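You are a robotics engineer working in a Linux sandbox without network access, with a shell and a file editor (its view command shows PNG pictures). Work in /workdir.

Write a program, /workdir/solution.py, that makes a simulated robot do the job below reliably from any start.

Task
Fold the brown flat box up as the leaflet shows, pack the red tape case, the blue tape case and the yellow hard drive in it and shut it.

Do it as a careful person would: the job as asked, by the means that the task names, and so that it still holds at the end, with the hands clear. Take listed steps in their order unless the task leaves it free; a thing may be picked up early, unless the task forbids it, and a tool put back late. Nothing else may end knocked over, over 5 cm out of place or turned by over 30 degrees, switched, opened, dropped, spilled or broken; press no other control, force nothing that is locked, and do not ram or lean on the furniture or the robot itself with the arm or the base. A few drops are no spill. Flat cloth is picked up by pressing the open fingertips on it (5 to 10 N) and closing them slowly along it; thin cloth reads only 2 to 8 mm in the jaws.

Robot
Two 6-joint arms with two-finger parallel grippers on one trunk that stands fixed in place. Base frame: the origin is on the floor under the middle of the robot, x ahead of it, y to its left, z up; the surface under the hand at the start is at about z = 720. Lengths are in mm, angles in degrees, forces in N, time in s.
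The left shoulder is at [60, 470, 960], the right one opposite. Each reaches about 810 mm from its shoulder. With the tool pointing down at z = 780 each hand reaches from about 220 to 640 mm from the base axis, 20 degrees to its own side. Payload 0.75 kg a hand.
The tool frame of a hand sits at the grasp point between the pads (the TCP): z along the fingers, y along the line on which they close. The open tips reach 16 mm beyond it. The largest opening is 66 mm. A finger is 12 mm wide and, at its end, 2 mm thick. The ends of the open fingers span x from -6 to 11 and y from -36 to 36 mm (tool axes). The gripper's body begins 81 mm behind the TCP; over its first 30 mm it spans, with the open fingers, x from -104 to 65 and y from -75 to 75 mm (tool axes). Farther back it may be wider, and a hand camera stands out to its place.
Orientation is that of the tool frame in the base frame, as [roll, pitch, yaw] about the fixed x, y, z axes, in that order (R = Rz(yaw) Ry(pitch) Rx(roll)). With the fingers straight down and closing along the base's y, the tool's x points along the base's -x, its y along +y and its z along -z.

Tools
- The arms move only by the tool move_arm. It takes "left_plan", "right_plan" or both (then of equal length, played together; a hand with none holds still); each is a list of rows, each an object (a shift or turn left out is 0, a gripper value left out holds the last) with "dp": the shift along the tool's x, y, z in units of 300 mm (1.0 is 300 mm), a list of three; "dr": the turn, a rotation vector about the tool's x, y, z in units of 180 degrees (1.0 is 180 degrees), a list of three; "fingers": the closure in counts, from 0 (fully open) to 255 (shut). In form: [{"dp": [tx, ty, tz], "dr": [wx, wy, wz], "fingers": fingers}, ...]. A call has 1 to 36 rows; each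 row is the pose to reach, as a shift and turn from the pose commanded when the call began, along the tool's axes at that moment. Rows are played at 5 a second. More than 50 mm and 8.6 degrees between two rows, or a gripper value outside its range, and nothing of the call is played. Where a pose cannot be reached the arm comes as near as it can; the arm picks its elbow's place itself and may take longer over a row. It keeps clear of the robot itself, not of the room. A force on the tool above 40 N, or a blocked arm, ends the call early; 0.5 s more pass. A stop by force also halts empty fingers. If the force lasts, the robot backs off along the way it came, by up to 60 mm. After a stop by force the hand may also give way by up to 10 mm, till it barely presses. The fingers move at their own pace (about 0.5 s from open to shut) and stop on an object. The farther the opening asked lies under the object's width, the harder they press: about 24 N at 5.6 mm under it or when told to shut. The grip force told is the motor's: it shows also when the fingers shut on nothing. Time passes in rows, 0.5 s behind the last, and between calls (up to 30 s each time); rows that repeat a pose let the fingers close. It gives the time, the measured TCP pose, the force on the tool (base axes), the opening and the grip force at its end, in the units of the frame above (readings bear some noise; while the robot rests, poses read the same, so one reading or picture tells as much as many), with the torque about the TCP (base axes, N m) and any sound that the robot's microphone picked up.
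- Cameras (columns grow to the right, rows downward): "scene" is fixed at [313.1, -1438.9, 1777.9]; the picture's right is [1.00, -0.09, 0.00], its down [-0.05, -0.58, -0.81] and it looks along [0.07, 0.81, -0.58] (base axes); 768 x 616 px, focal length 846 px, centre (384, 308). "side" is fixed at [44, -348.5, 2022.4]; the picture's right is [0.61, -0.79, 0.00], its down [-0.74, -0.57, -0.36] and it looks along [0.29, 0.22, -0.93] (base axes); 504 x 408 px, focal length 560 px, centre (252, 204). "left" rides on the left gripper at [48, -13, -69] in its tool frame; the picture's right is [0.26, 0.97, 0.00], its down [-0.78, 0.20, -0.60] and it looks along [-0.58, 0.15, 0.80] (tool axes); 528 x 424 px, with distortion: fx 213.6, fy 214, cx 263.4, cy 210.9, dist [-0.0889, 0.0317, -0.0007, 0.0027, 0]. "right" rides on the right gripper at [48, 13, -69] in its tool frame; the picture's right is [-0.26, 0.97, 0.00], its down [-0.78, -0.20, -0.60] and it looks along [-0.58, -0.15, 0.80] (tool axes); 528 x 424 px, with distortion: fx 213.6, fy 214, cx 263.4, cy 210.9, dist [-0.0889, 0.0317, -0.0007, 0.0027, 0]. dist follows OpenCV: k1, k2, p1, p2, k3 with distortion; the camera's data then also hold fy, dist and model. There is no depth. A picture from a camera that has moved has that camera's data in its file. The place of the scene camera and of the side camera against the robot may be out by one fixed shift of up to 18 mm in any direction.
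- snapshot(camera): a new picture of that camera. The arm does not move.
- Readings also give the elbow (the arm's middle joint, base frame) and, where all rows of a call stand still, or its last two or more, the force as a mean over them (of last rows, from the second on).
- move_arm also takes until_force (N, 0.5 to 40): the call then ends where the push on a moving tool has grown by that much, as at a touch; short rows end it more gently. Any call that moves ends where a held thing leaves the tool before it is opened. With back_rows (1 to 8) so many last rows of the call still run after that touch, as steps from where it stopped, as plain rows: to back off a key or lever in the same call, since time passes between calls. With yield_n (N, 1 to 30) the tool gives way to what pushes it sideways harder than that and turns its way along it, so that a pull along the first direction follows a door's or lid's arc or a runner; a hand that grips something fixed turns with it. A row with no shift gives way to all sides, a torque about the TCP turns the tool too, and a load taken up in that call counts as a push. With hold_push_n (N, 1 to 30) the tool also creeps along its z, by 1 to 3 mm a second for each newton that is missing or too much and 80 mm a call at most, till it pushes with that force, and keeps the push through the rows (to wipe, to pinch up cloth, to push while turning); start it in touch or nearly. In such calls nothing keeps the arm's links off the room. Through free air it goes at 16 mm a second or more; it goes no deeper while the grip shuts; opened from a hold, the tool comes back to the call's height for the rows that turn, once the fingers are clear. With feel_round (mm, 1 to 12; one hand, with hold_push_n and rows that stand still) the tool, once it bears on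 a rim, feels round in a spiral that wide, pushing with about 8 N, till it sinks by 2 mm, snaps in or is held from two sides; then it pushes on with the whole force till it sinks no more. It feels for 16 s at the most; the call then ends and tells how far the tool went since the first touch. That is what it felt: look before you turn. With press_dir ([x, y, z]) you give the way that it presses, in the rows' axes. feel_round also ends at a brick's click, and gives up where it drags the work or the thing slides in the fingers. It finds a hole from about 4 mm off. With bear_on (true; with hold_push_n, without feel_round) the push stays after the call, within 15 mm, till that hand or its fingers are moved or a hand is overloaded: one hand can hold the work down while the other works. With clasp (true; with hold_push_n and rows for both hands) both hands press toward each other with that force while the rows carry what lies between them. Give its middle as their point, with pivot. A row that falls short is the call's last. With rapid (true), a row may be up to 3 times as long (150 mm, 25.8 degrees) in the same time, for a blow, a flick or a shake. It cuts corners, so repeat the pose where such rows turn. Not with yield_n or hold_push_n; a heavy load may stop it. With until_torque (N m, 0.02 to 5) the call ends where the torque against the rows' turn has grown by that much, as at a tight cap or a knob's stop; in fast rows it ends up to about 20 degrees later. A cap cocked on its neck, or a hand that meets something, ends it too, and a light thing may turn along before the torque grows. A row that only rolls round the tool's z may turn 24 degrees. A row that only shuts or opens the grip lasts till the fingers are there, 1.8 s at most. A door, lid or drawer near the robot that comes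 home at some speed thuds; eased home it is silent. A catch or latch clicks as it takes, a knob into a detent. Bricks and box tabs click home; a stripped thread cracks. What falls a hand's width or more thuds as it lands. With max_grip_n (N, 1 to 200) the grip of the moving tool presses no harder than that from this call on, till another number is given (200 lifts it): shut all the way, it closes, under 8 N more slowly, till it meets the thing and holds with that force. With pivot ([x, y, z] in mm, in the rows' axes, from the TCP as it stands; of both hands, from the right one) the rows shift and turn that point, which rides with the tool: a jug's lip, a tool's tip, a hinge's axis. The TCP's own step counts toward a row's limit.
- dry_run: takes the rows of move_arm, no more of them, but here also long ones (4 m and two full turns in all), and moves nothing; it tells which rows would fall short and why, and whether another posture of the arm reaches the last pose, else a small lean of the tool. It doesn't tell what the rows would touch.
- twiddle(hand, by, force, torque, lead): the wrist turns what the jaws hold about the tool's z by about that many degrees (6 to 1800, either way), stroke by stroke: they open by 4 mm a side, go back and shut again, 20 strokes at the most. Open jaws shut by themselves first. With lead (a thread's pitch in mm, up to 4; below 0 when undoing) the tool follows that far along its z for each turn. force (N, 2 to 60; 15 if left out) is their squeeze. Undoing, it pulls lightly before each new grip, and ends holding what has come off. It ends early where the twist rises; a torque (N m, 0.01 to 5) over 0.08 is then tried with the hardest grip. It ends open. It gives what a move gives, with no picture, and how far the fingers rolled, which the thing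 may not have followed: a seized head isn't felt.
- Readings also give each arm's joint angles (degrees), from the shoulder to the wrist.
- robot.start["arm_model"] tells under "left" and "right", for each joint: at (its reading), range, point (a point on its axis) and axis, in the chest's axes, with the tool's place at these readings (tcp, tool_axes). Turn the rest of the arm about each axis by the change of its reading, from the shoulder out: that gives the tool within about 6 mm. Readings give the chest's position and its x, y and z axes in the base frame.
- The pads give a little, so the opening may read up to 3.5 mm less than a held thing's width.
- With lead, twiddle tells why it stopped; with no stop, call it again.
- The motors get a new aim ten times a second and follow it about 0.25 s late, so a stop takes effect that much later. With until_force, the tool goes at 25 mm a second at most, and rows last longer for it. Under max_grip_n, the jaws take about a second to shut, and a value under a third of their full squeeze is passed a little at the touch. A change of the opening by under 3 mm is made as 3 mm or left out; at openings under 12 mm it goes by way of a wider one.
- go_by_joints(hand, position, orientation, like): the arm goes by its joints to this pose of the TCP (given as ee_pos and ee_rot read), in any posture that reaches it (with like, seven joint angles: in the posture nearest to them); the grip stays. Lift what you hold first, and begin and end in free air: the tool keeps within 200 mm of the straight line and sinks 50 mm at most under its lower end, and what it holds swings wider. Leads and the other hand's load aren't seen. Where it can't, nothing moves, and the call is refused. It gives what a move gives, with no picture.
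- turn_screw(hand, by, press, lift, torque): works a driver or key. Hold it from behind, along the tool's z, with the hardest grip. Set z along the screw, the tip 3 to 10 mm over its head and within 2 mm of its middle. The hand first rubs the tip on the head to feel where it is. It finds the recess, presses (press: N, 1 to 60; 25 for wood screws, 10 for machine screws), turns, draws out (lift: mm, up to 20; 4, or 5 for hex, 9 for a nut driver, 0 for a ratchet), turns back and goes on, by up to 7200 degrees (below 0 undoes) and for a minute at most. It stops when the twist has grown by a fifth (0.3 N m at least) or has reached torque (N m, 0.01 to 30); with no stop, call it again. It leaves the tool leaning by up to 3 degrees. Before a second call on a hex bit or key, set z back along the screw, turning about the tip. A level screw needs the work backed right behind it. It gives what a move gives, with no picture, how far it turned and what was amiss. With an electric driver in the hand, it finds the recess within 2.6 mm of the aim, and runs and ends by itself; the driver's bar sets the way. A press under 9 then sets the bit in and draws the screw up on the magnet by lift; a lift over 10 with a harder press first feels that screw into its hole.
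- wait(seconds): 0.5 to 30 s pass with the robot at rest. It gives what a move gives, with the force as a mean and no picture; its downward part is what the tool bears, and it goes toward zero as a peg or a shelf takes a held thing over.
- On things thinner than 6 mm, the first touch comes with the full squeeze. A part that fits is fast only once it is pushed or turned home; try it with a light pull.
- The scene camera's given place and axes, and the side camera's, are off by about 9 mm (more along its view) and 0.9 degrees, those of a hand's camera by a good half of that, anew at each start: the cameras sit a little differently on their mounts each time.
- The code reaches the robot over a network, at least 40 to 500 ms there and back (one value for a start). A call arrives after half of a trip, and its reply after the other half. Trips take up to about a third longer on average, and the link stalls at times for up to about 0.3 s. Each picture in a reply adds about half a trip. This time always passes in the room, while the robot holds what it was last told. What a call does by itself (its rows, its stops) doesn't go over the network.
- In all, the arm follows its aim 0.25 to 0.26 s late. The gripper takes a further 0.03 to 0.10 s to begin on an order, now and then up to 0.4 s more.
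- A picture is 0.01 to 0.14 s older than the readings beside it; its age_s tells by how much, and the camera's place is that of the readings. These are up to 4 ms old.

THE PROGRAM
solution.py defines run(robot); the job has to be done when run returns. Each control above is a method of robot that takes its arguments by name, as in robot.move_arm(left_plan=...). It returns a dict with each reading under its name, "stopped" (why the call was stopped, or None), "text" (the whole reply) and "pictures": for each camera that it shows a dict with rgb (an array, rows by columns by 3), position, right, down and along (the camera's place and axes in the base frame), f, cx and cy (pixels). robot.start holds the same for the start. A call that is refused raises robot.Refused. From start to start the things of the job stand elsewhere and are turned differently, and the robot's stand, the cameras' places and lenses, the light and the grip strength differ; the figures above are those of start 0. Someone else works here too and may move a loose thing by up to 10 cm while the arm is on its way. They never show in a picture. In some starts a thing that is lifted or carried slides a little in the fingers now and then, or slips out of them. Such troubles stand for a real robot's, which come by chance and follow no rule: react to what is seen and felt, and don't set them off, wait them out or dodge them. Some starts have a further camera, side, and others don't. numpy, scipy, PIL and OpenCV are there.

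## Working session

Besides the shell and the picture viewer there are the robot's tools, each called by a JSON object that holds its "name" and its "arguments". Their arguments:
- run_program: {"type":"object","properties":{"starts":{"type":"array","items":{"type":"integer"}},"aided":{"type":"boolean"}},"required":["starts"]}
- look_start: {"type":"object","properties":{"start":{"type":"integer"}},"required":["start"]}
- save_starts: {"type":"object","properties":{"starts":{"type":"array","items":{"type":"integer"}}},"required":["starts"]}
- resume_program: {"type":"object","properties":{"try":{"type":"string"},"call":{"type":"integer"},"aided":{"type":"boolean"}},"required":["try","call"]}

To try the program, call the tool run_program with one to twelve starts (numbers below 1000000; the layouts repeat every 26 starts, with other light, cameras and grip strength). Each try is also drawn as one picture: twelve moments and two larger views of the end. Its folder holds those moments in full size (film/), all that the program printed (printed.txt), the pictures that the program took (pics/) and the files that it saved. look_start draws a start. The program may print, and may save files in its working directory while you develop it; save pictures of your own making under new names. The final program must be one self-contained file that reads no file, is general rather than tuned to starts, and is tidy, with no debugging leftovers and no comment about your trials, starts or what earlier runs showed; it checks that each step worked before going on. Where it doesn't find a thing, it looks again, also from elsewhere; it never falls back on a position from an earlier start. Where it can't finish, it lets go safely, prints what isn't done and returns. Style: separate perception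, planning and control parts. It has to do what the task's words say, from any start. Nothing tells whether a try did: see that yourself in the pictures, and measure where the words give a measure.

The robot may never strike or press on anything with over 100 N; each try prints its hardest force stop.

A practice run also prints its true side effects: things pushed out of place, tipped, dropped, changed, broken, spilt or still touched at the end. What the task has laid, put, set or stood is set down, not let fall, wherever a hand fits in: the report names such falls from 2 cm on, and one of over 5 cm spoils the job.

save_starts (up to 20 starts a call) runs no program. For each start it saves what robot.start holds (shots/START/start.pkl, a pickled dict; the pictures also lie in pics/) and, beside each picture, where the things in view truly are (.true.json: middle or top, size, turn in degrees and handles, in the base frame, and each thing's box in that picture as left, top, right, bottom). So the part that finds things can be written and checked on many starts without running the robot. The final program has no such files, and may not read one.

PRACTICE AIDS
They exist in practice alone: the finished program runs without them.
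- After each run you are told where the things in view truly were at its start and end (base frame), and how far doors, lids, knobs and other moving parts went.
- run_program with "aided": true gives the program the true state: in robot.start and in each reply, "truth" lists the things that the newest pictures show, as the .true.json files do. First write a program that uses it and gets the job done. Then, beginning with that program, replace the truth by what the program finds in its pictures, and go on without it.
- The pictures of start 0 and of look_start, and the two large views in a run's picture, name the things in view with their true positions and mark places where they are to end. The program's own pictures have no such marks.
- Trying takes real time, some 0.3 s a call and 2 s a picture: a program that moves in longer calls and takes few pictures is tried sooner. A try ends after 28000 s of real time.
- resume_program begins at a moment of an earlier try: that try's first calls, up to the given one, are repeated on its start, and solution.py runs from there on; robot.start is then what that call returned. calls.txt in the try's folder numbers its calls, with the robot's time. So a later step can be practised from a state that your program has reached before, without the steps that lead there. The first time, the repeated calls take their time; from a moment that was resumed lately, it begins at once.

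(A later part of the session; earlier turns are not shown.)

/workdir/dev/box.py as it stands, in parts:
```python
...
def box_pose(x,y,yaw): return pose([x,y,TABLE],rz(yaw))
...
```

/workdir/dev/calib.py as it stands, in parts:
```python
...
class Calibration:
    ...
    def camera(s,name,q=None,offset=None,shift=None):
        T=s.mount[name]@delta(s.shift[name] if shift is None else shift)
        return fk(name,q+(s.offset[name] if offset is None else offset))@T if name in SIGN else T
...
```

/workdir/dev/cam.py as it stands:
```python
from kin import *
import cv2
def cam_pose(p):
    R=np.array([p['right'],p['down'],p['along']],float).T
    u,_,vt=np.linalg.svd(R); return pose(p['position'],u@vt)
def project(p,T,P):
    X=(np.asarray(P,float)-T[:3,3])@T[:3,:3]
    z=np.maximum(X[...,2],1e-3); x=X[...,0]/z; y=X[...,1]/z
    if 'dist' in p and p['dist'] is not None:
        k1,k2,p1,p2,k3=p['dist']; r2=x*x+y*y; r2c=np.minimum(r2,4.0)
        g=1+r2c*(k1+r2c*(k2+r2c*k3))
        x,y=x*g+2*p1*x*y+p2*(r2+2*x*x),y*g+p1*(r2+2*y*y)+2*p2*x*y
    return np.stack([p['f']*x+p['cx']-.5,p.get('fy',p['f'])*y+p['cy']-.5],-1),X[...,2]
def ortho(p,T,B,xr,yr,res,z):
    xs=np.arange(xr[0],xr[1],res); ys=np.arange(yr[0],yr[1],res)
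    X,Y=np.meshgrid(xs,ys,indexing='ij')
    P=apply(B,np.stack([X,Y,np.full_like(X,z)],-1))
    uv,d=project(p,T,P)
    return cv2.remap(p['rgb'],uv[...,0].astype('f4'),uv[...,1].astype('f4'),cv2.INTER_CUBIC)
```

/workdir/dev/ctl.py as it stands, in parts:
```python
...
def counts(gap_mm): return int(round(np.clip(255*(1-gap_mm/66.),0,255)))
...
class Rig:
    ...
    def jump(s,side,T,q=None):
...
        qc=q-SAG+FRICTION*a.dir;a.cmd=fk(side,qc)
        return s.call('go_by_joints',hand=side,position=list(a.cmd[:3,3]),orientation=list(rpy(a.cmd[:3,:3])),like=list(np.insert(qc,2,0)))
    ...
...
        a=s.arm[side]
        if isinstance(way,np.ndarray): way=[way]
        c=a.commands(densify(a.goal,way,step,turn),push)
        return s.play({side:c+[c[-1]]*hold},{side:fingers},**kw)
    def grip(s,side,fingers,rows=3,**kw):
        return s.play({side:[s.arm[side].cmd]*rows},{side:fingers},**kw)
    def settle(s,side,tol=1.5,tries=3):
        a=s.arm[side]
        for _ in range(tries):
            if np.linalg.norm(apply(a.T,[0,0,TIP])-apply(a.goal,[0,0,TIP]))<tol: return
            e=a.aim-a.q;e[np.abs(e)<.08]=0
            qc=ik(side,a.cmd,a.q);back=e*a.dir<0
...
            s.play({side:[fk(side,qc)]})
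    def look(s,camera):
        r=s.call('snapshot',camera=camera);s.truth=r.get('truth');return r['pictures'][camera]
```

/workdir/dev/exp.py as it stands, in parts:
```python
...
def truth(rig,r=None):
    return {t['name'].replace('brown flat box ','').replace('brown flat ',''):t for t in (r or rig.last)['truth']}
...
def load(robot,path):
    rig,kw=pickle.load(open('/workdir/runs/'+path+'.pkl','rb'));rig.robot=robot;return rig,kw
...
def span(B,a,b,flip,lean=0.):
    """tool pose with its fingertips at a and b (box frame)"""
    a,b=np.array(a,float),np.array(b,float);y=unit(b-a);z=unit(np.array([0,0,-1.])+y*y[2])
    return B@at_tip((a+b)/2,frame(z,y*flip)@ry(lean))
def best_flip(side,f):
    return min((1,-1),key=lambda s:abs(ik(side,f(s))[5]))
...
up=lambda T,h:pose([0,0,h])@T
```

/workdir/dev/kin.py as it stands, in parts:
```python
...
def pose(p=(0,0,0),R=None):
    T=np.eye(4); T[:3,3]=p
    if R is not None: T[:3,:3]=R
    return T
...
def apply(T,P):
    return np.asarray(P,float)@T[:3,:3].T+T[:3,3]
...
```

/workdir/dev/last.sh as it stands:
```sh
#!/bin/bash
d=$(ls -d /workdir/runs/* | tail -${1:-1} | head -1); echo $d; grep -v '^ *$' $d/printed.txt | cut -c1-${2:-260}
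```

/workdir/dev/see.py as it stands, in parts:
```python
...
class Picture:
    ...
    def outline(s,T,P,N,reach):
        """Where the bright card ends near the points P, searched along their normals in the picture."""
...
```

```bash
cd /workdir/dev; cat >> exp.py <<'EOF'
def relocate(rig,cal,B,side='right'):
    p=rig.look(side);C=cal.camera(side,rig.arm[side].q);pic=Picture(p);x=np.array([B[0,3],B[1,3],rpy(B[:3,:3])[2]])
    for reach in (25,12,5,3):
        m,n,g=pic.outline(inv(box_pose(*x))@C,EDGE_P,EDGE_N,reach)
        x=least_squares(lambda x:((project(p,inv(box_pose(*x))@C,EDGE_P[g])[0]-m[g])*n[g]).sum(1),x,loss='cauchy',f_scale=reach/5).x
    return box_pose(*x)
def now(rig,name):
    return truth(rig).get(name,{}).get('now',np.nan)
EOF
cat > ../solution.py <<'EOF'
import sys; sys.path.insert(0,'/workdir/dev')
from exp import *
@guard
def run(robot):
    rig,kw=load(robot,'007_start17/cal');B=kw['B'];cal=kw['cal'];R='right';A=rig.arm[R]
    first=True
    for sq,P,dz in ((10,12,0),(10,12,-1),(10,12,1),(10,12,-2),(10,12,2),(15,15,0),(15,15,-1),(15,15,1),(8,20,0),(8,20,-1),(8,8,0),(8,8,-1),(12,18,-.5),(12,18,-1.5)):
        a=np.array([89,0,3.]);b=np.array([150,0,dz])
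        flip=best_flip(R,lambda s:span(B,a,b,s))
        if first: rig.jump(R,up(span(B,a,b,flip),100));first=False
        rig.move(R,up(span(B,a,b,flip),100),fingers=counts(61),push=[0,0,0],max_grip_n=200);B=relocate(rig,cal,B)
        T=span(B,a,b,flip)
        rig.move(R,[up(T,30),up(T,8)],step=20);rig.settle(R)
        rig.move(R,[up(T,4),T],step=3);rig.move(R,[T]*2,push=[0,0,-P]);z=apply(inv(B)@A.T,[[2.5,-30.5*flip,16],[2.5,30.5*flip,16]])[:,2];F=A.force[2];t0=rig.t
        rig.grip(R,255,rows=2,max_grip_n=sq);g0=(A.gap,A.grip);t1=rig.t-t0
        a[0]=145-A.gap;B2=B@pose([apply(inv(B)@A.T,[2.5,0,16])[0]+A.gap/2-145,0,0])
        way=[span(B2,a,[101.5+43.5*np.cos(np.radians(th)),0,43.5*np.sin(np.radians(th))+dz],flip) for th in np.arange(3,22,3)]
        if A.gap>40: rig.move(R,way,turn=4,hold=1)
        print('sq',sq,'P',P,'dz',dz,'tips z',z,'Fz %.0f'%F,'t %.1f'%t1,'gap/grip',g0,'->',(A.gap,A.grip),'angle',now(rig,'right side'),'tilt',truth(rig)['box']['tilt'],end=' ')
        rig.move(R,up(A.goal,15),fingers=counts(61),push=[0,0,0],max_grip_n=200);print('rest',now(rig,'right side'),truth(rig)['box']['centre'])
EOF
```

```text
(no output)
```

{"name": "resume_program", "arguments": {"try": "007_start17", "call": 34, "aided": true}}

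```text
start 17: the program ran to its end; ended at 292 s after 151 calls; force stops 4, the hardest at 40 N; side effects: none; picture: runs/011_start17/film.png
truly, at the start (base frame, mm): brown flat box middle [400.0, -77.0, 721.0], turned -178.0 degrees; red tape case middle [481.0, 347.0, 740.0], turned 28.0 degrees; brown flat box inside top [400.0, -79.0, 723.0], turned -178.0 degrees; blue tape case middle [521.0, 272.0, 740.0], turned 28.0 degrees; yellow hard drive middle [561.0, 197.0, 740.0], turned 28.0 degrees; brown flat box right side middle [277.0, -81.0, 721.0], turned to 0.0 degrees (shut 90.0, open 0.0); brown flat box right front ear middle [274.0, 19.0, 721.0], turned to -0.0 degrees (shut 90.0, open 0.0); brown flat box right back ear middle [280.0, -178.0, 721.0], turned to 0.0 degrees (shut 90.0, open 0.0); brown flat box front wall middle [397.0, 21.0, 721.0], turned to -0.0 degrees (shut 90.0, open 0.0); brown flat box wall top middle [397.0, 46.0, 721.0], turned to -0.0 degrees (shut 90.0, open 0.0); brown flat box back wall middle [403.0, -176.0, 721.0], turned to -0.0 degrees (shut 90.0, open 0.0); brown flat box inner wall middle [396.0, 70.0, 721.0], turned to 0.0 degrees (shut 90.0, open 0.0); brown flat box right lid wing middle [293.0, -275.0, 721.0], turned to 0.0 degrees (shut 90.0, open 0.0); brown flat box lid middle [406.0, -269.0, 721.0], turned to 0.0 degrees (shut 90.0, open 0.0); brown flat box left side middle [523.0, -74.0, 721.0], turned to 0.0 degrees (shut 90.0, open 0.0); small work board middle [521.0, 272.0, 726.0], turned 28.0 degrees
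truly, at the end (base frame, mm): brown flat box middle [442.0, -76.0, 722.0], turned -179.0 degrees; red tape case middle [481.0, 347.0, 740.0], turned 28.0 degrees; brown flat box inside top [442.0, -77.0, 723.0], turned -179.0 degrees; blue tape case middle [521.0, 272.0, 740.0], turned 28.0 degrees; yellow hard drive middle [561.0, 197.0, 740.0], turned 28.0 degrees; brown flat box right side middle [319.0, -77.0, 726.0], turned to 12.2 degrees (shut 90.0, open 0.0); brown flat box right front ear middle [318.0, 23.0, 726.0], turned to 0.2 degrees (shut 90.0, open 0.0); brown flat box right back ear middle [321.0, -174.0, 726.0], turned to 0.3 degrees (shut 90.0, open 0.0); brown flat box front wall middle [441.0, 23.0, 722.0], turned to 0.0 degrees (shut 90.0, open 0.0); brown flat box back wall middle [443.0, -174.0, 722.0], turned to 0.0 degrees (shut 90.0, open 0.0); brown flat box wall top middle [441.0, 48.0, 722.0], turned to -0.0 degrees (shut 90.0, open 0.0); brown flat box inner wall middle [440.0, 72.0, 722.0], turned to -0.0 degrees (shut 90.0, open 0.0); brown flat box right lid wing middle [331.0, -271.0, 722.0], turned to 0.9 degrees (shut 90.0, open 0.0); brown flat box lid middle [444.0, -267.0, 722.0], turned to -0.0 degrees (shut 90.0, open 0.0); brown flat box left side middle [565.0, -74.0, 722.0], turned to 0.1 degrees (shut 90.0, open 0.0); brown flat box left front ear middle [564.0, 26.0, 722.0], turned to 0.2 degrees (shut 90.0, open 0.0)
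truly, parts that move: brown flat box right side turns from 90 (shut) to 0 (open) degrees: 0 at the start, 0 to 35.3 on the way, 12.2 at the end; brown flat box right front ear turns from 90 (shut) to 0 (open) degrees: -0 at the start, -0 to 0.2 on the way, 0.2 at the end; brown flat box right back ear turns from 90 (shut) to 0 (open) degrees: 0 at the start, 0 to 0.3 on the way, 0.3 at the end; brown flat box front wall turns from 90 (shut) to 0 (open) degrees: -0 at the start, -0 to 0.5 on the way, 0 at the end; brown flat box wall top turns from 90 (shut) to 0 (open) degrees: -0 at the start, -0 to -0 on the way, -0 at the end; brown flat box back wall turns from 90 (shut) to 0 (open) degrees: -0 at the start, -0 to 1.4 on the way, 0 at the end; brown flat box inner wall turns from 90 (shut) to 0 (open) degrees: 0 at the start, 0 to 0 on the way, -0 at the end; brown flat box right lid wing turns from 90 (shut) to 0 (open) degrees: 0 at the start, 0 to 0.9 on the way, 0.9 at the end
```

```bash
/workdir/dev/last.sh
```

```text
/workdir/runs/011_start17
sq 10 P 12 dz 0 tips z [3.  0.1] Fz 20 t 5.9 gap/grip (54.8, 7.8) -> (53.6, 8.7) angle 21.3 tilt 0 rest 4.4 [399.0, -77.0, 721.0]
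sq 10 P 12 dz -1 tips z [4.2 0.2] Fz 21 t 5.9 gap/grip (47.6, 7.5) -> (45.1, 9.6) angle 24.2 tilt 0 rest 6.2 [400.0, -75.0, 721.0]
sq 10 P 12 dz 1 tips z [3.1 1.2] Fz 21 t 5.9 gap/grip (54.6, 8.7) -> (53.0, 8.2) angle 27.6 tilt 0 rest 8.2 [401.0, -75.0, 721.0]
sq 10 P 12 dz -2 tips z [5.1 0.4] Fz 27 t 5.9 gap/grip (43.1, 8.7) -> (40.1, 7.9) angle 25.1 tilt 0 rest 8.3 [403.0, -74.0, 721.0]
sq 10 P 12 dz 2 tips z [2.9 1.7] Fz 20 t 5.9 gap/grip (53.4, 9.2) -> (51.7, 8.1) angle 30.4 tilt 0 rest 10.1 [404.0, -73.0, 721.0]
sq 15 P 15 dz 0 tips z [3.2 0.4] Fz 23 t 5.8 gap/grip (54.2, 12.7) -> (40.1, 12.8) angle 28.5 tilt 0 STOP 98 stopped in row 2 (right hand): the force on the tool passed its limit at 40 N (the readings are from after the stop); the commanded pose is now the mea
rest 10.5 [406.0, -72.0, 721.0]
sq 15 P 15 dz -1 tips z [4.7 0.3] Fz 13 t 5.9 gap/grip (40.4, 12.8) -> (37.2, 11.8) angle 32.2 tilt 0 rest 11.4 [410.0, -73.0, 722.0]
sq 15 P 15 dz 1 tips z [3.  0.7] Fz 16 t 5.9 gap/grip (46.1, 14.5) -> (38.6, 12.5) angle 33.7 tilt 0 rest 12.5 [419.0, -74.0, 721.0]
sq 8 P 20 dz 0 tips z [3.5 0.2] Fz 18 t 5.9 gap/grip (52.6, 6.0) -> (50.2, 8.4) angle 33.7 tilt 0 STOP 130 stopped in row 2 (right hand): the force on the tool passed its limit at 40 N (the readings are from after the stop); the commanded pose is now the measu
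rest 13.4 [417.0, -73.0, 721.0]
sq 8 P 20 dz -1 tips z [4.5 0.3] Fz 22 t 5.9 gap/grip (45.1, 5.8) -> (41.4, 6.2) angle 32.0 tilt 0 STOP 141 stopped in row 1 (right hand): the force on the tool passed its limit at 40 N (the readings are from after the stop); the commanded pose is now the meas
rest 13.6 [417.0, -73.0, 721.0]
sq 8 P 8 dz 0 tips z [4.  0.5] Fz 4 t 5.9 gap/grip (45.8, 5.4) -> (35.0, 6.0) angle 35.3 tilt 0 rest 14.1 [430.0, -75.0, 721.0]
sq 8 P 8 dz -1 tips z [4.9 0.4] Fz 4 t 5.9 gap/grip (42.2, 6.6) -> (34.6, 4.7) angle 32.0 tilt 0 rest 14.6 [437.0, -76.0, 722.0]
sq 12 P 18 dz -0.5 tips z [4.5 0.5] Fz 16 t 5.9 gap/grip (46.8, 9.8) -> (42.8, 7.7) angle 32.5 tilt 0 rest 14.6 [442.0, -76.0, 722.0]
STOP 183 stopped in row 1 (right hand): the force on the tool passed its limit at 40 N (the readings are from after the stop); the commanded pose is now the measured one
sq 12 P 18 dz -1.5 tips z [7.9 2.6] Fz 16 t 1.0 gap/grip (55.0, 1.1) -> (58.0, 0.0) angle 12.2 tilt 0 rest 12.2 [442.0, -76.0, 722.0]
```

```bash
cd /workdir; ls -la . dev runs; wc -l dev/*.py
```

```text
.:
total 40
drwxr-xr-x  8 agent agent 4096 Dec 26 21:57 .
drwxr-xr-x 22 root  root  4096 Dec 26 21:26 ..
drwxr-xr-x  3 agent agent 4096 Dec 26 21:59 dev
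drwxr-xr-x  2 agent agent 4096 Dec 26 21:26 pics
drwxr-xr-x 11 agent agent 4096 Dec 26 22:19 runs
drwxr-xr-x 28 agent agent 4096 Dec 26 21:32 shots
-rw-r--r--  1 agent agent 1545 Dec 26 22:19 solution.py
drwxr-xr-x  3 agent agent 4096 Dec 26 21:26 start0
drwxr-xr-x  2 agent agent 4096 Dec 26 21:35 viz

dev:
total 92
drwxr-xr-x 3 agent agent  4096 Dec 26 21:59 .
drwxr-xr-x 8 agent agent  4096 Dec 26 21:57 ..
drwxr-xr-x 2 agent agent  4096 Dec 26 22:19 __pycache__
-rw-r--r-- 1 agent agent  2747 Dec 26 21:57 box.py
-rw-r--r-- 1 agent agent  3964 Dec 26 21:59 calib.py
-rw-r--r-- 1 agent agent   900 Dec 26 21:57 cam.py
-rw-r--r-- 1 agent agent  1624 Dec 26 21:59 clear.py
-rw-r--r-- 1 agent agent  5624 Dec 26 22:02 ctl.py
-rw-r--r-- 1 agent agent  2970 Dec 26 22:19 exp.py
-rw-r--r-- 1 agent agent 10778 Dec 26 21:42 fit0.pkl
-rw-r--r-- 1 agent agent  3875 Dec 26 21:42 fit0.py
-rw-r--r-- 1 agent agent  1892 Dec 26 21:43 fit1.py
-rw-r--r-- 1 agent agent  1280 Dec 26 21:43 fit2.py
-rw-r--r-- 1 agent agent  1049 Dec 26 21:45 fit3.py
-rw-r--r-- 1 agent agent  1943 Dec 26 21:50 fit4.py
-rw-r--r-- 1 agent agent  2863 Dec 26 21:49 kin.py
-rwxr-xr-x 1 agent agent   125 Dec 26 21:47 last.sh
-rw-r--r-- 1 agent agent  3588 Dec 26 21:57 see.py
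-rw-r--r-- 1 agent agent   838 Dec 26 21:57 t_find.py
-rw-r--r-- 1 agent agent  1561 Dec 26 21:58 t_leaf.py

runs:
total 44
drwxr-xr-x 11 agent agent 4096 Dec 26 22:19 .
drwxr-xr-x  8 agent agent 4096 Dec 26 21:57 ..
drwxr-xr-x  4 agent agent 4096 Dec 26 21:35 003_start20
drwxr-xr-x  4 agent agent 4096 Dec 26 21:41 004_start20
drwxr-xr-x  4 agent agent 4096 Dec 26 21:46 005_start20
drwxr-xr-x  4 agent agent 4096 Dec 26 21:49 006_start20
drwxr-xr-x  4 agent agent 4096 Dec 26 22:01 007_start17
drwxr-xr-x  4 agent agent 4096 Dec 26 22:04 008_start17
drwxr-xr-x  4 agent agent 4096 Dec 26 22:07 009_start17
drwxr-xr-x  4 agent agent 4096 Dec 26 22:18 010_start17
drwxr-xr-x  4 agent agent 4096 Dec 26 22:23 011_start17
   52 dev/box.py
   63 dev/calib.py
   19 dev/cam.py
   27 dev/clear.py
  100 dev/ctl.py
   53 dev/exp.py
   66 dev/fit0.py
   36 dev/fit1.py
   16 dev/fit2.py
   15 dev/fit3.py
   30 dev/fit4.py
   61 dev/kin.py
   55 dev/see.py
   15 dev/t_find.py
   24 dev/t_leaf.py
  632 total
```

```bash
cd /workdir; cat dev/kin.py dev/box.py dev/ctl.py dev/exp.py
```

```text
import numpy as np
from scipy.spatial.transform import Rotation as Rot
SIGN={'right':1.0,'left':-1.0}
SHOULDER={'right':np.array([60.,-470.,960.]),'left':np.array([60.,470.,960.])}
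UPPER=np.hypot(300.,60.); UPPER_BEND=np.arctan2(60.,300.); FORE=300.; HAND=199.8
LIMITS=np.array([[-175,175],[-104,70],[2,178],[-175,175],[-105,126],[-175,175]],float)
def rx(a):
    c,s=np.cos(np.radians(a)),np.sin(np.radians(a)); return np.array([[1,0,0],[0,c,-s],[0,s,c]])
def ry(a):
    c,s=np.cos(np.radians(a)),np.sin(np.radians(a)); return np.array([[c,0,s],[0,1,0],[-s,0,c]])
def rz(a):
    c,s=np.cos(np.radians(a)),np.sin(np.radians(a)); return np.array([[c,-s,0],[s,c,0],[0,0,1]])
def pose(p=(0,0,0),R=None):
    T=np.eye(4); T[:3,3]=p
    if R is not None: T[:3,:3]=R
    return T
def inv(T):
    return pose(-T[:3,:3].T@T[:3,3],T[:3,:3].T)
def apply(T,P):
    return np.asarray(P,float)@T[:3,:3].T+T[:3,3]
def rotvec(R): return np.degrees(Rot.from_matrix(R).as_rotvec())
def from_rotvec(v): return Rot.from_rotvec(np.radians(v)).as_matrix()
def rpy(R): return Rot.from_matrix(R).as_euler('xyz',degrees=True)
def from_rpy(a): return Rot.from_euler('xyz',a,degrees=True).as_matrix()
def chain(side,q):
    s=SIGN[side]
    A=rz(s*q[0]); R=A@ry(q[1])
    elbow=SHOULDER[side]+R@np.array([60.,0,300.])
    R=R@ry(q[2]); wrist=elbow+R[:,2]*FORE
    R=R@rz(s*q[3])@ry(q[4])@rz(s*q[5])
    return elbow,wrist,pose(wrist+R[:,2]*HAND,R)
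def fk(side,q): return chain(side,q)[2]
def wrap(a): return (a+180.)%360.-180.
def ik_all(side,T):
    s=SIGN[side]
    w=T[:3,3]-T[:3,2]*HAND-SHOULDER[side]
    az=np.degrees(np.arctan2(w[1],w[0])); r=np.hypot(w[0],w[1]); d=np.hypot(r,w[2])
    c=(d*d-UPPER**2-FORE**2)/(2*UPPER*FORE)
    if abs(c)>1: return []
    b=np.arccos(c)
    q2=np.degrees(np.arctan2(r,w[2])-np.arctan2(FORE*np.sin(b),UPPER+FORE*c)-UPPER_BEND)
    q3=np.degrees(b+UPPER_BEND)
    M=(rz(az)@ry(q2+q3)).T@T[:3,:3]
    q5=np.degrees(np.arccos(np.clip(M[2,2],-1,1)))
    q4=np.degrees(np.arctan2(M[1,2],M[0,2])); q6=np.degrees(np.arctan2(M[2,1],-M[2,0]))
    return [np.array([s*az,q2,q3,s*q4,q5,s*q6]),np.array([s*az,q2,q3,s*wrap(q4+180),-q5,s*wrap(q6+180)])]
def ik(side,T,near=None):
    sols=ik_all(side,T)
    if not sols: return None
    if near is None: return sols[0]
    sols=[near+wrap(q-near) for q in sols]
    return min(sols,key=lambda q:np.abs(q-near).sum())
def joints(r,side):
    q=r[side+'_joint angles']; return np.array([q[0],q[1],q[3],q[4],q[5],q[6]],float)
def read_pose(r,side): return pose(r[side+'_ee_pos'],from_rpy(r[side+'_ee_rot']))
def jacobian(side,q,point=(0,0,0)):
    """Tool twist (mm, degrees) at a tool point for a degree of each joint."""
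    T=fk(side,q);p=apply(T,point);cols=[]
    for d in np.eye(6)*1e-3:
        U=fk(side,q+d);cols.append(np.r_[apply(U,point)-p,rotvec(U[:3,:3]@T[:3,:3].T)]*1e3)
    return np.array(cols).T
from cam import *
TABLE=720.0; CARD=3.0
def mirrored(half): return [(-x,y) for x,y in reversed(half)]
def symmetric(half): return half+mirrored(half)
_SIDE=[(101.5,-73.2),(145,-73.2),(145,73.2),(101.5,73.2)]
_FEAR=[(105,-73.2),(105,-128.7),(132.8,-128.7),(143.1,-109),(143.1,-73.2)]
_BEAR=[(105,73.2),(143.1,73.2),(143.1,104.7),(133.2,124.7),(105,124.7)]
_WING=[(97,125.5),(104.5,127.6),(111.2,131.8),(117.6,138.6),(123.3,147.1),(128.4,156),(132.6,165.6),(132.6,244.1),(97,257.8)]
# name: parent, point on the hinge, hinge axis, outline in the flat blank
PANELS={
 'floor':(None,None,None,symmetric([(101.5,-76.5),(101.5,76.5)])),
 'front':('floor',(0,-76.5),(-1,0),symmetric([(102.8,-119.4),(102.8,-76.5)])),
 'top':('front',(0,-119.4),(-1,0),symmetric([(99.1,-126.3),(99.5,-119.4)])),
 'inner':('top',(0,-126.3),(-1,0),symmetric([(39.5,-167),(40,-169.9),(73,-169.9),(73.5,-167),(96.3,-167),(99.1,-126.3)])),
 'back':('floor',(0,76.5),(1,0),symmetric([(102.8,76.5),(102.8,119.6)])),
 'lid':('back',(0,119.6),(1,0),symmetric([(97,119.6),(97,263.2)])),
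 'tuck':('lid',(0,262.5),(1,0),symmetric([(92.5,262.5),(81,299.2)])),
}
for _s,_n in((1,'R'),(-1,'L')):
    _m=(lambda o:o) if _s>0 else mirrored
    PANELS['side'+_n]=('floor',(_s*101.5,0),(0,-_s),_m(_SIDE))
    PANELS['fear'+_n]=('side'+_n,(0,-73.2),(-1,0),_m(_FEAR))
    PANELS['bear'+_n]=('side'+_n,(0,73.2),(1,0),_m(_BEAR))
    PANELS['wing'+_n]=('lid',(_s*97,0),(0,-_s),_m(_WING))
HINGES=[n for n in PANELS if n!='floor']
def hinge_turn(name,angle):
    _,point,axis,_=PANELS[name]
    p=np.array([point[0],point[1],CARD/2]);R=from_rotvec(np.array([axis[0],axis[1],0.])*angle)
    return pose(p-R@p,R)
def panel_frames(angles):
    F={'floor':np.eye(4)}
    for n in HINGES: F[n]=F[PANELS[n][0]]@hinge_turn(n,angles.get(n,0.))
    return F
def box_pose(x,y,yaw): return pose([x,y,TABLE],rz(yaw))
def inside(poly,P):
    poly=np.asarray(poly,float);x,y=P[...,0],P[...,1];hit=np.zeros(x.shape,bool)
    for (x0,y0),(x1,y1) in zip(poly,np.roll(poly,-1,0)):
        if y0!=y1: hit^=((y0>y)!=(y1>y))&(x<x0+(y-y0)*(x1-x0)/(y1-y0))
    return hit
def on_blank(P): return np.any([inside(v[3],P) for v in PANELS.values()],0)
def blank_edge(step=6.):
    """Points on the flat blank's outline, with their outward normals."""
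    P=[];N=[]
    for v in PANELS.values():
        poly=np.array(v[3],float)
        for a,b in zip(poly,np.roll(poly,-1,0)):
            L=np.linalg.norm(b-a)
            if L<7: continue
            n=int(round(L/step));d=(b-a)/L
            for t in (np.arange(n)+.5)/n: P.append(a+(b-a)*t);N.append([d[1],-d[0]])
    P,N=np.array(P),np.array(N);free=~on_blank(P+N)&~on_blank(P+7*N)
    return np.c_[P[free],np.full(free.sum(),CARD)],np.c_[N[free],np.zeros(free.sum())]
from cam import *
SAG=np.array([0,1.25,.5,0,0,0.]); FRICTION=np.array([.15,1.0,.3,.15,.22,.2])
TIP=16.0
STIFF=np.array([3.,4.2,3.3,1.0,1.85,.6])
def slerp(A,B,t):
    return pose(A[:3,3]+(B[:3,3]-A[:3,3])*t,A[:3,:3]@from_rotvec(rotvec(A[:3,:3].T@B[:3,:3])*t))
def gap(A,B): return np.linalg.norm(A[:3,3]-B[:3,3]),np.linalg.norm(rotvec(A[:3,:3].T@B[:3,:3]))
def densify(start,way,step=30.,turn=6.):
    out=[]
    for T in way:
        d,a=gap(start,T);n=max(1,int(np.ceil(max(d/step,a/turn))))
        out+=[slerp(start,T,k/n) for k in range(1,n+1)];start=T
    return out
def unit(v): v=np.asarray(v,float);return v/np.linalg.norm(v)
def frame(z,y):
    z=unit(z);y=unit(np.asarray(y,float)-z*(z@y));return np.c_[np.cross(y,z),y,z]
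def at_tip(p,R,y=0.,back=0.):
    return pose(np.asarray(p,float)-R@np.array([2.5,y,TIP-back]),R)
def counts(gap_mm): return int(round(np.clip(255*(1-gap_mm/66.),0,255)))
class Arm:
    push=np.zeros(3);load=np.zeros(6)
    def __init__(s,side,r):
        s.side=side;s.offset=np.zeros(6);s.dir=np.zeros(6);s.fingers=0;s.q=joints(r,side);s.read(r);s.cmd=read_pose(r,side);s.aim=s.q.copy()
    def read(s,r):
        q=joints(r,s.side);qq=ik(s.side,read_pose(r,s.side),q)
        s.q=qq if qq is not None and np.abs(qq-q).max()<.6 else q
        s.force=np.array(r.get(s.side+'_mean force',r[s.side+'_contact_force']));s.gap=r[s.side+'_finger_gap'];s.grip=r[s.side+'_grasp_force']
    @property
    def T(s): return fk(s.side,s.q+s.offset)
    @property
    def goal(s): return fk(s.side,s.aim+s.offset)
    def tip(s,y=0): return apply(s.T,[2.5,y,TIP])
    def commands(s,poses,push=None):
        out=[];p0=s.push;s.push=p0 if push is None else np.asarray(push,float)
        for i,T in enumerate(poses):
            q=ik(s.side,T,s.aim+s.offset)
            if q is None: raise ValueError('out of reach %s %s'%(s.side,T[:3,3]))
            q=q-s.offset
            if (q<LIMITS[:,0]+1).any() or (q>LIMITS[:,1]-1).any(): raise ValueError('joint limit %s %s'%(s.side,q))
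            F=p0+(s.push-p0)*(i+1)/len(poses);load=jacobian(s.side,q,[2.5,0,TIP])[:3].T@F*np.degrees(1e-3)/STIFF
            s.dir=np.clip(s.dir+(q+load-s.aim-s.load)/.15,-1,1);s.aim=q;s.load=load
            out.append(fk(s.side,q+load-SAG+FRICTION*s.dir))
        return out
class Rig:
    def __init__(s,robot):
        s.robot=robot;s.calls=0;s.arm={k:Arm(k,robot.start) for k in SIGN};s.last=robot.start;s.log=[]
    def call(s,name,**kw):
        r=getattr(s.robot,name)(**kw);s.calls+=1
        if 'left_ee_pos' in r:
            s.last=r;s.t=r['t']
            for a in s.arm.values(): a.read(r)
            s.log.append((s.calls,{k:(ik(k,a.cmd,a.q),a.q.copy(),a.force.copy(),r[k+'_torque']) for k,a in s.arm.items()}))
        if r.get('stopped'): print('STOP',s.calls,r['stopped'][:300])
        for l in r['text'].split('\n'):
            if not l.startswith(('t:','left_','right_','chest','left joints','right joints','taken','stopped','stops so far')): print('TEXT',s.calls,l[:200])
        return r
    def jump(s,side,T,q=None):
        a=s.arm[side];q=(ik(side,T) if q is None else q)-a.offset;a.dir=np.sign(q-a.q);a.aim=q;a.push=np.zeros(3);a.load=np.zeros(6)
        qc=q-SAG+FRICTION*a.dir;a.cmd=fk(side,qc)
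        return s.call('go_by_joints',hand=side,position=list(a.cmd[:3,3]),orientation=list(rpy(a.cmd[:3,:3])),like=list(np.insert(qc,2,0)))
    def play(s,cmds,fingers=None,**kw):
        """cmds: side -> commanded poses; fingers: side -> counts (one, or one a row)."""
        fingers=fingers or {};n=max(len(c) for c in cmds.values());rows=[];prev={k:s.arm[k].cmd for k in cmds}
        for i in range(n):
            now={k:c[min(i,len(c)-1)] for k,c in cmds.items()}
            m=max(1,*(int(np.ceil(max(gap(prev[k],now[k])[0]/48,gap(prev[k],now[k])[1]/8.3))) for k in cmds))
            f={k:int(v if np.isscalar(v) else v[min(i,len(v)-1)]) for k,v in fingers.items() if v is not None}
            rows+=[({k:slerp(prev[k],now[k],j/m) for k in cmds},f) for j in range(1,m+1)];prev=now
        for i in range(0,len(rows),36):
            part=rows[i:i+36];args={}
            for k in cmds:
                a=s.arm[k];plan=[]
                for T,f in part:
                    D=inv(a.cmd)@T[k];row={'dp':list(D[:3,3]/300),'dr':list(rotvec(D[:3,:3])/180)}
                    if k in f: row['fingers']=a.fingers=f[k]
                    plan.append(row)
                args[k+'_plan']=plan;a.cmd=part[-1][0][k]
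            r=s.call('move_arm',**args,**kw)
            if r['stopped']:
                for k in cmds:
                    a=s.arm[k];a.cmd=fk(k,a.q);a.aim=a.q.copy();a.push=np.zeros(3);a.load=np.zeros(6)
                return r
        return r
    def move(s,side,way,fingers=None,step=30.,turn=6.,hold=0,push=None,**kw):
        a=s.arm[side]
        if isinstance(way,np.ndarray): way=[way]
        c=a.commands(densify(a.goal,way,step,turn),push)
        return s.play({side:c+[c[-1]]*hold},{side:fingers},**kw)
    def grip(s,side,fingers,rows=3,**kw):
        return s.play({side:[s.arm[side].cmd]*rows},{side:fingers},**kw)
    def settle(s,side,tol=1.5,tries=3):
        a=s.arm[side]
        for _ in range(tries):
            if np.linalg.norm(apply(a.T,[0,0,TIP])-apply(a.goal,[0,0,TIP]))<tol: return
            e=a.aim-a.q;e[np.abs(e)<.08]=0
            qc=ik(side,a.cmd,a.q);back=e*a.dir<0
            qc=qc+e;qc[back]=(a.aim+a.load-SAG+.8*FRICTION*np.sign(e))[back];a.dir[e!=0]=np.sign(e)[e!=0]
            s.play({side:[fk(side,qc)]})
    def look(s,camera):
        r=s.call('snapshot',camera=camera);s.truth=r.get('truth');return r['pictures'][camera]
from calib import *
import pickle,sys,traceback
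np.set_printoptions(precision=1,suppress=True,linewidth=220)
DOWN=np.diag([-1.,1,-1])
def truth(rig,r=None):
    return {t['name'].replace('brown flat box ','').replace('brown flat ',''):t for t in (r or rig.last)['truth']}
def report(rig,tag,side=None,B=None):
    T=truth(rig);b=T.get('box',{})
    s=' '.join('%s=%.0f'%(''.join(w[0] for w in n.split()) if ' ' in n else n,t['now']) for n,t in T.items() if 'now' in t and abs(t['now'])>=1)
    out='%d %s | box %s %s t%s | %s'%(rig.calls,tag,[int(v) for v in b.get('centre',[])],b.get('yaw'),b.get('tilt'),s)
    for k in ([side] if isinstance(side,str) else side or []):
        a=rig.arm[k];f=lambda T:apply(inv(B)@T,[2.5,0,TIP])
        out+=' | %s tip %s err %s rot %s F %s gap %.1f/%.0f'%(k[0],f(a.T),f(a.T)-f(a.goal),rotvec(a.goal[:3,:3].T@a.T[:3,:3]),a.force,a.gap,a.grip)
    print(out)
def save(rig,name,**kw):
    r=rig.robot;rig.robot=None;pickle.dump((rig,kw),open(name+'.pkl','wb'));rig.robot=r;print('saved',name,'at call',rig.calls)
def load(robot,path):
    rig,kw=pickle.load(open('/workdir/runs/'+path+'.pkl','rb'));rig.robot=robot;return rig,kw
def rig20(robot):
    rig=Rig(robot);rig.arm['right'].offset=np.array([-.71,-.36,.08,1.81,1.0,-1.1]);rig.arm['left'].offset=np.array([.51,0,-.25,-.37,.03,-1.82])
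    return rig,pose([403.3,-31.6,720],rz(-179.1))

def pick(side,T):
    """the half turn about z that keeps the wrist nearer its middle"""
    U=T@pose([5,0,0],rz(180));qs=[ik(side,X) for X in (T,U)]
    if qs[0] is None: raise ValueError('reach')
    return T[:3,:3] if abs(qs[0][5])<abs(qs[1][5]) else U[:3,:3]
def guard(main):
    def run(robot):
        try: main(robot)
        except Exception: traceback.print_exc(file=sys.stdout)
        print(' '*3000)
    return run

def span(B,a,b,flip,lean=0.):
    """tool pose with its fingertips at a and b (box frame)"""
    a,b=np.array(a,float),np.array(b,float);y=unit(b-a);z=unit(np.array([0,0,-1.])+y*y[2])
    return B@at_tip((a+b)/2,frame(z,y*flip)@ry(lean))
def best_flip(side,f):
    return min((1,-1),key=lambda s:abs(ik(side,f(s))[5]))
def on_panel(B,angles,name,point,toward,flip=1,tilt=0.,lean=0.):
    """tool gripping a panel by its faces, tips at the flat-blank point, pointing along 'toward' (flat-blank direction)"""
    F=B@panel_frames(angles)[name]
    return F@at_tip([point[0],point[1],CARD/2],frame([toward[0],toward[1],0],[0,0,flip])@rx(tilt*flip)@ry(lean))
up=lambda T,h:pose([0,0,h])@T
def relocate(rig,cal,B,side='right'):
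    p=rig.look(side);C=cal.camera(side,rig.arm[side].q);pic=Picture(p);x=np.array([B[0,3],B[1,3],rpy(B[:3,:3])[2]])
    for reach in (25,12,5,3):
        m,n,g=pic.outline(inv(box_pose(*x))@C,EDGE_P,EDGE_N,reach)
        x=least_squares(lambda x:((project(p,inv(box_pose(*x))@C,EDGE_P[g])[0]-m[g])*n[g]).sum(1),x,loss='cauchy',f_scale=reach/5).x
    return box_pose(*x)
def now(rig,name):
    return truth(rig).get(name,{}).get('now',np.nan)
```

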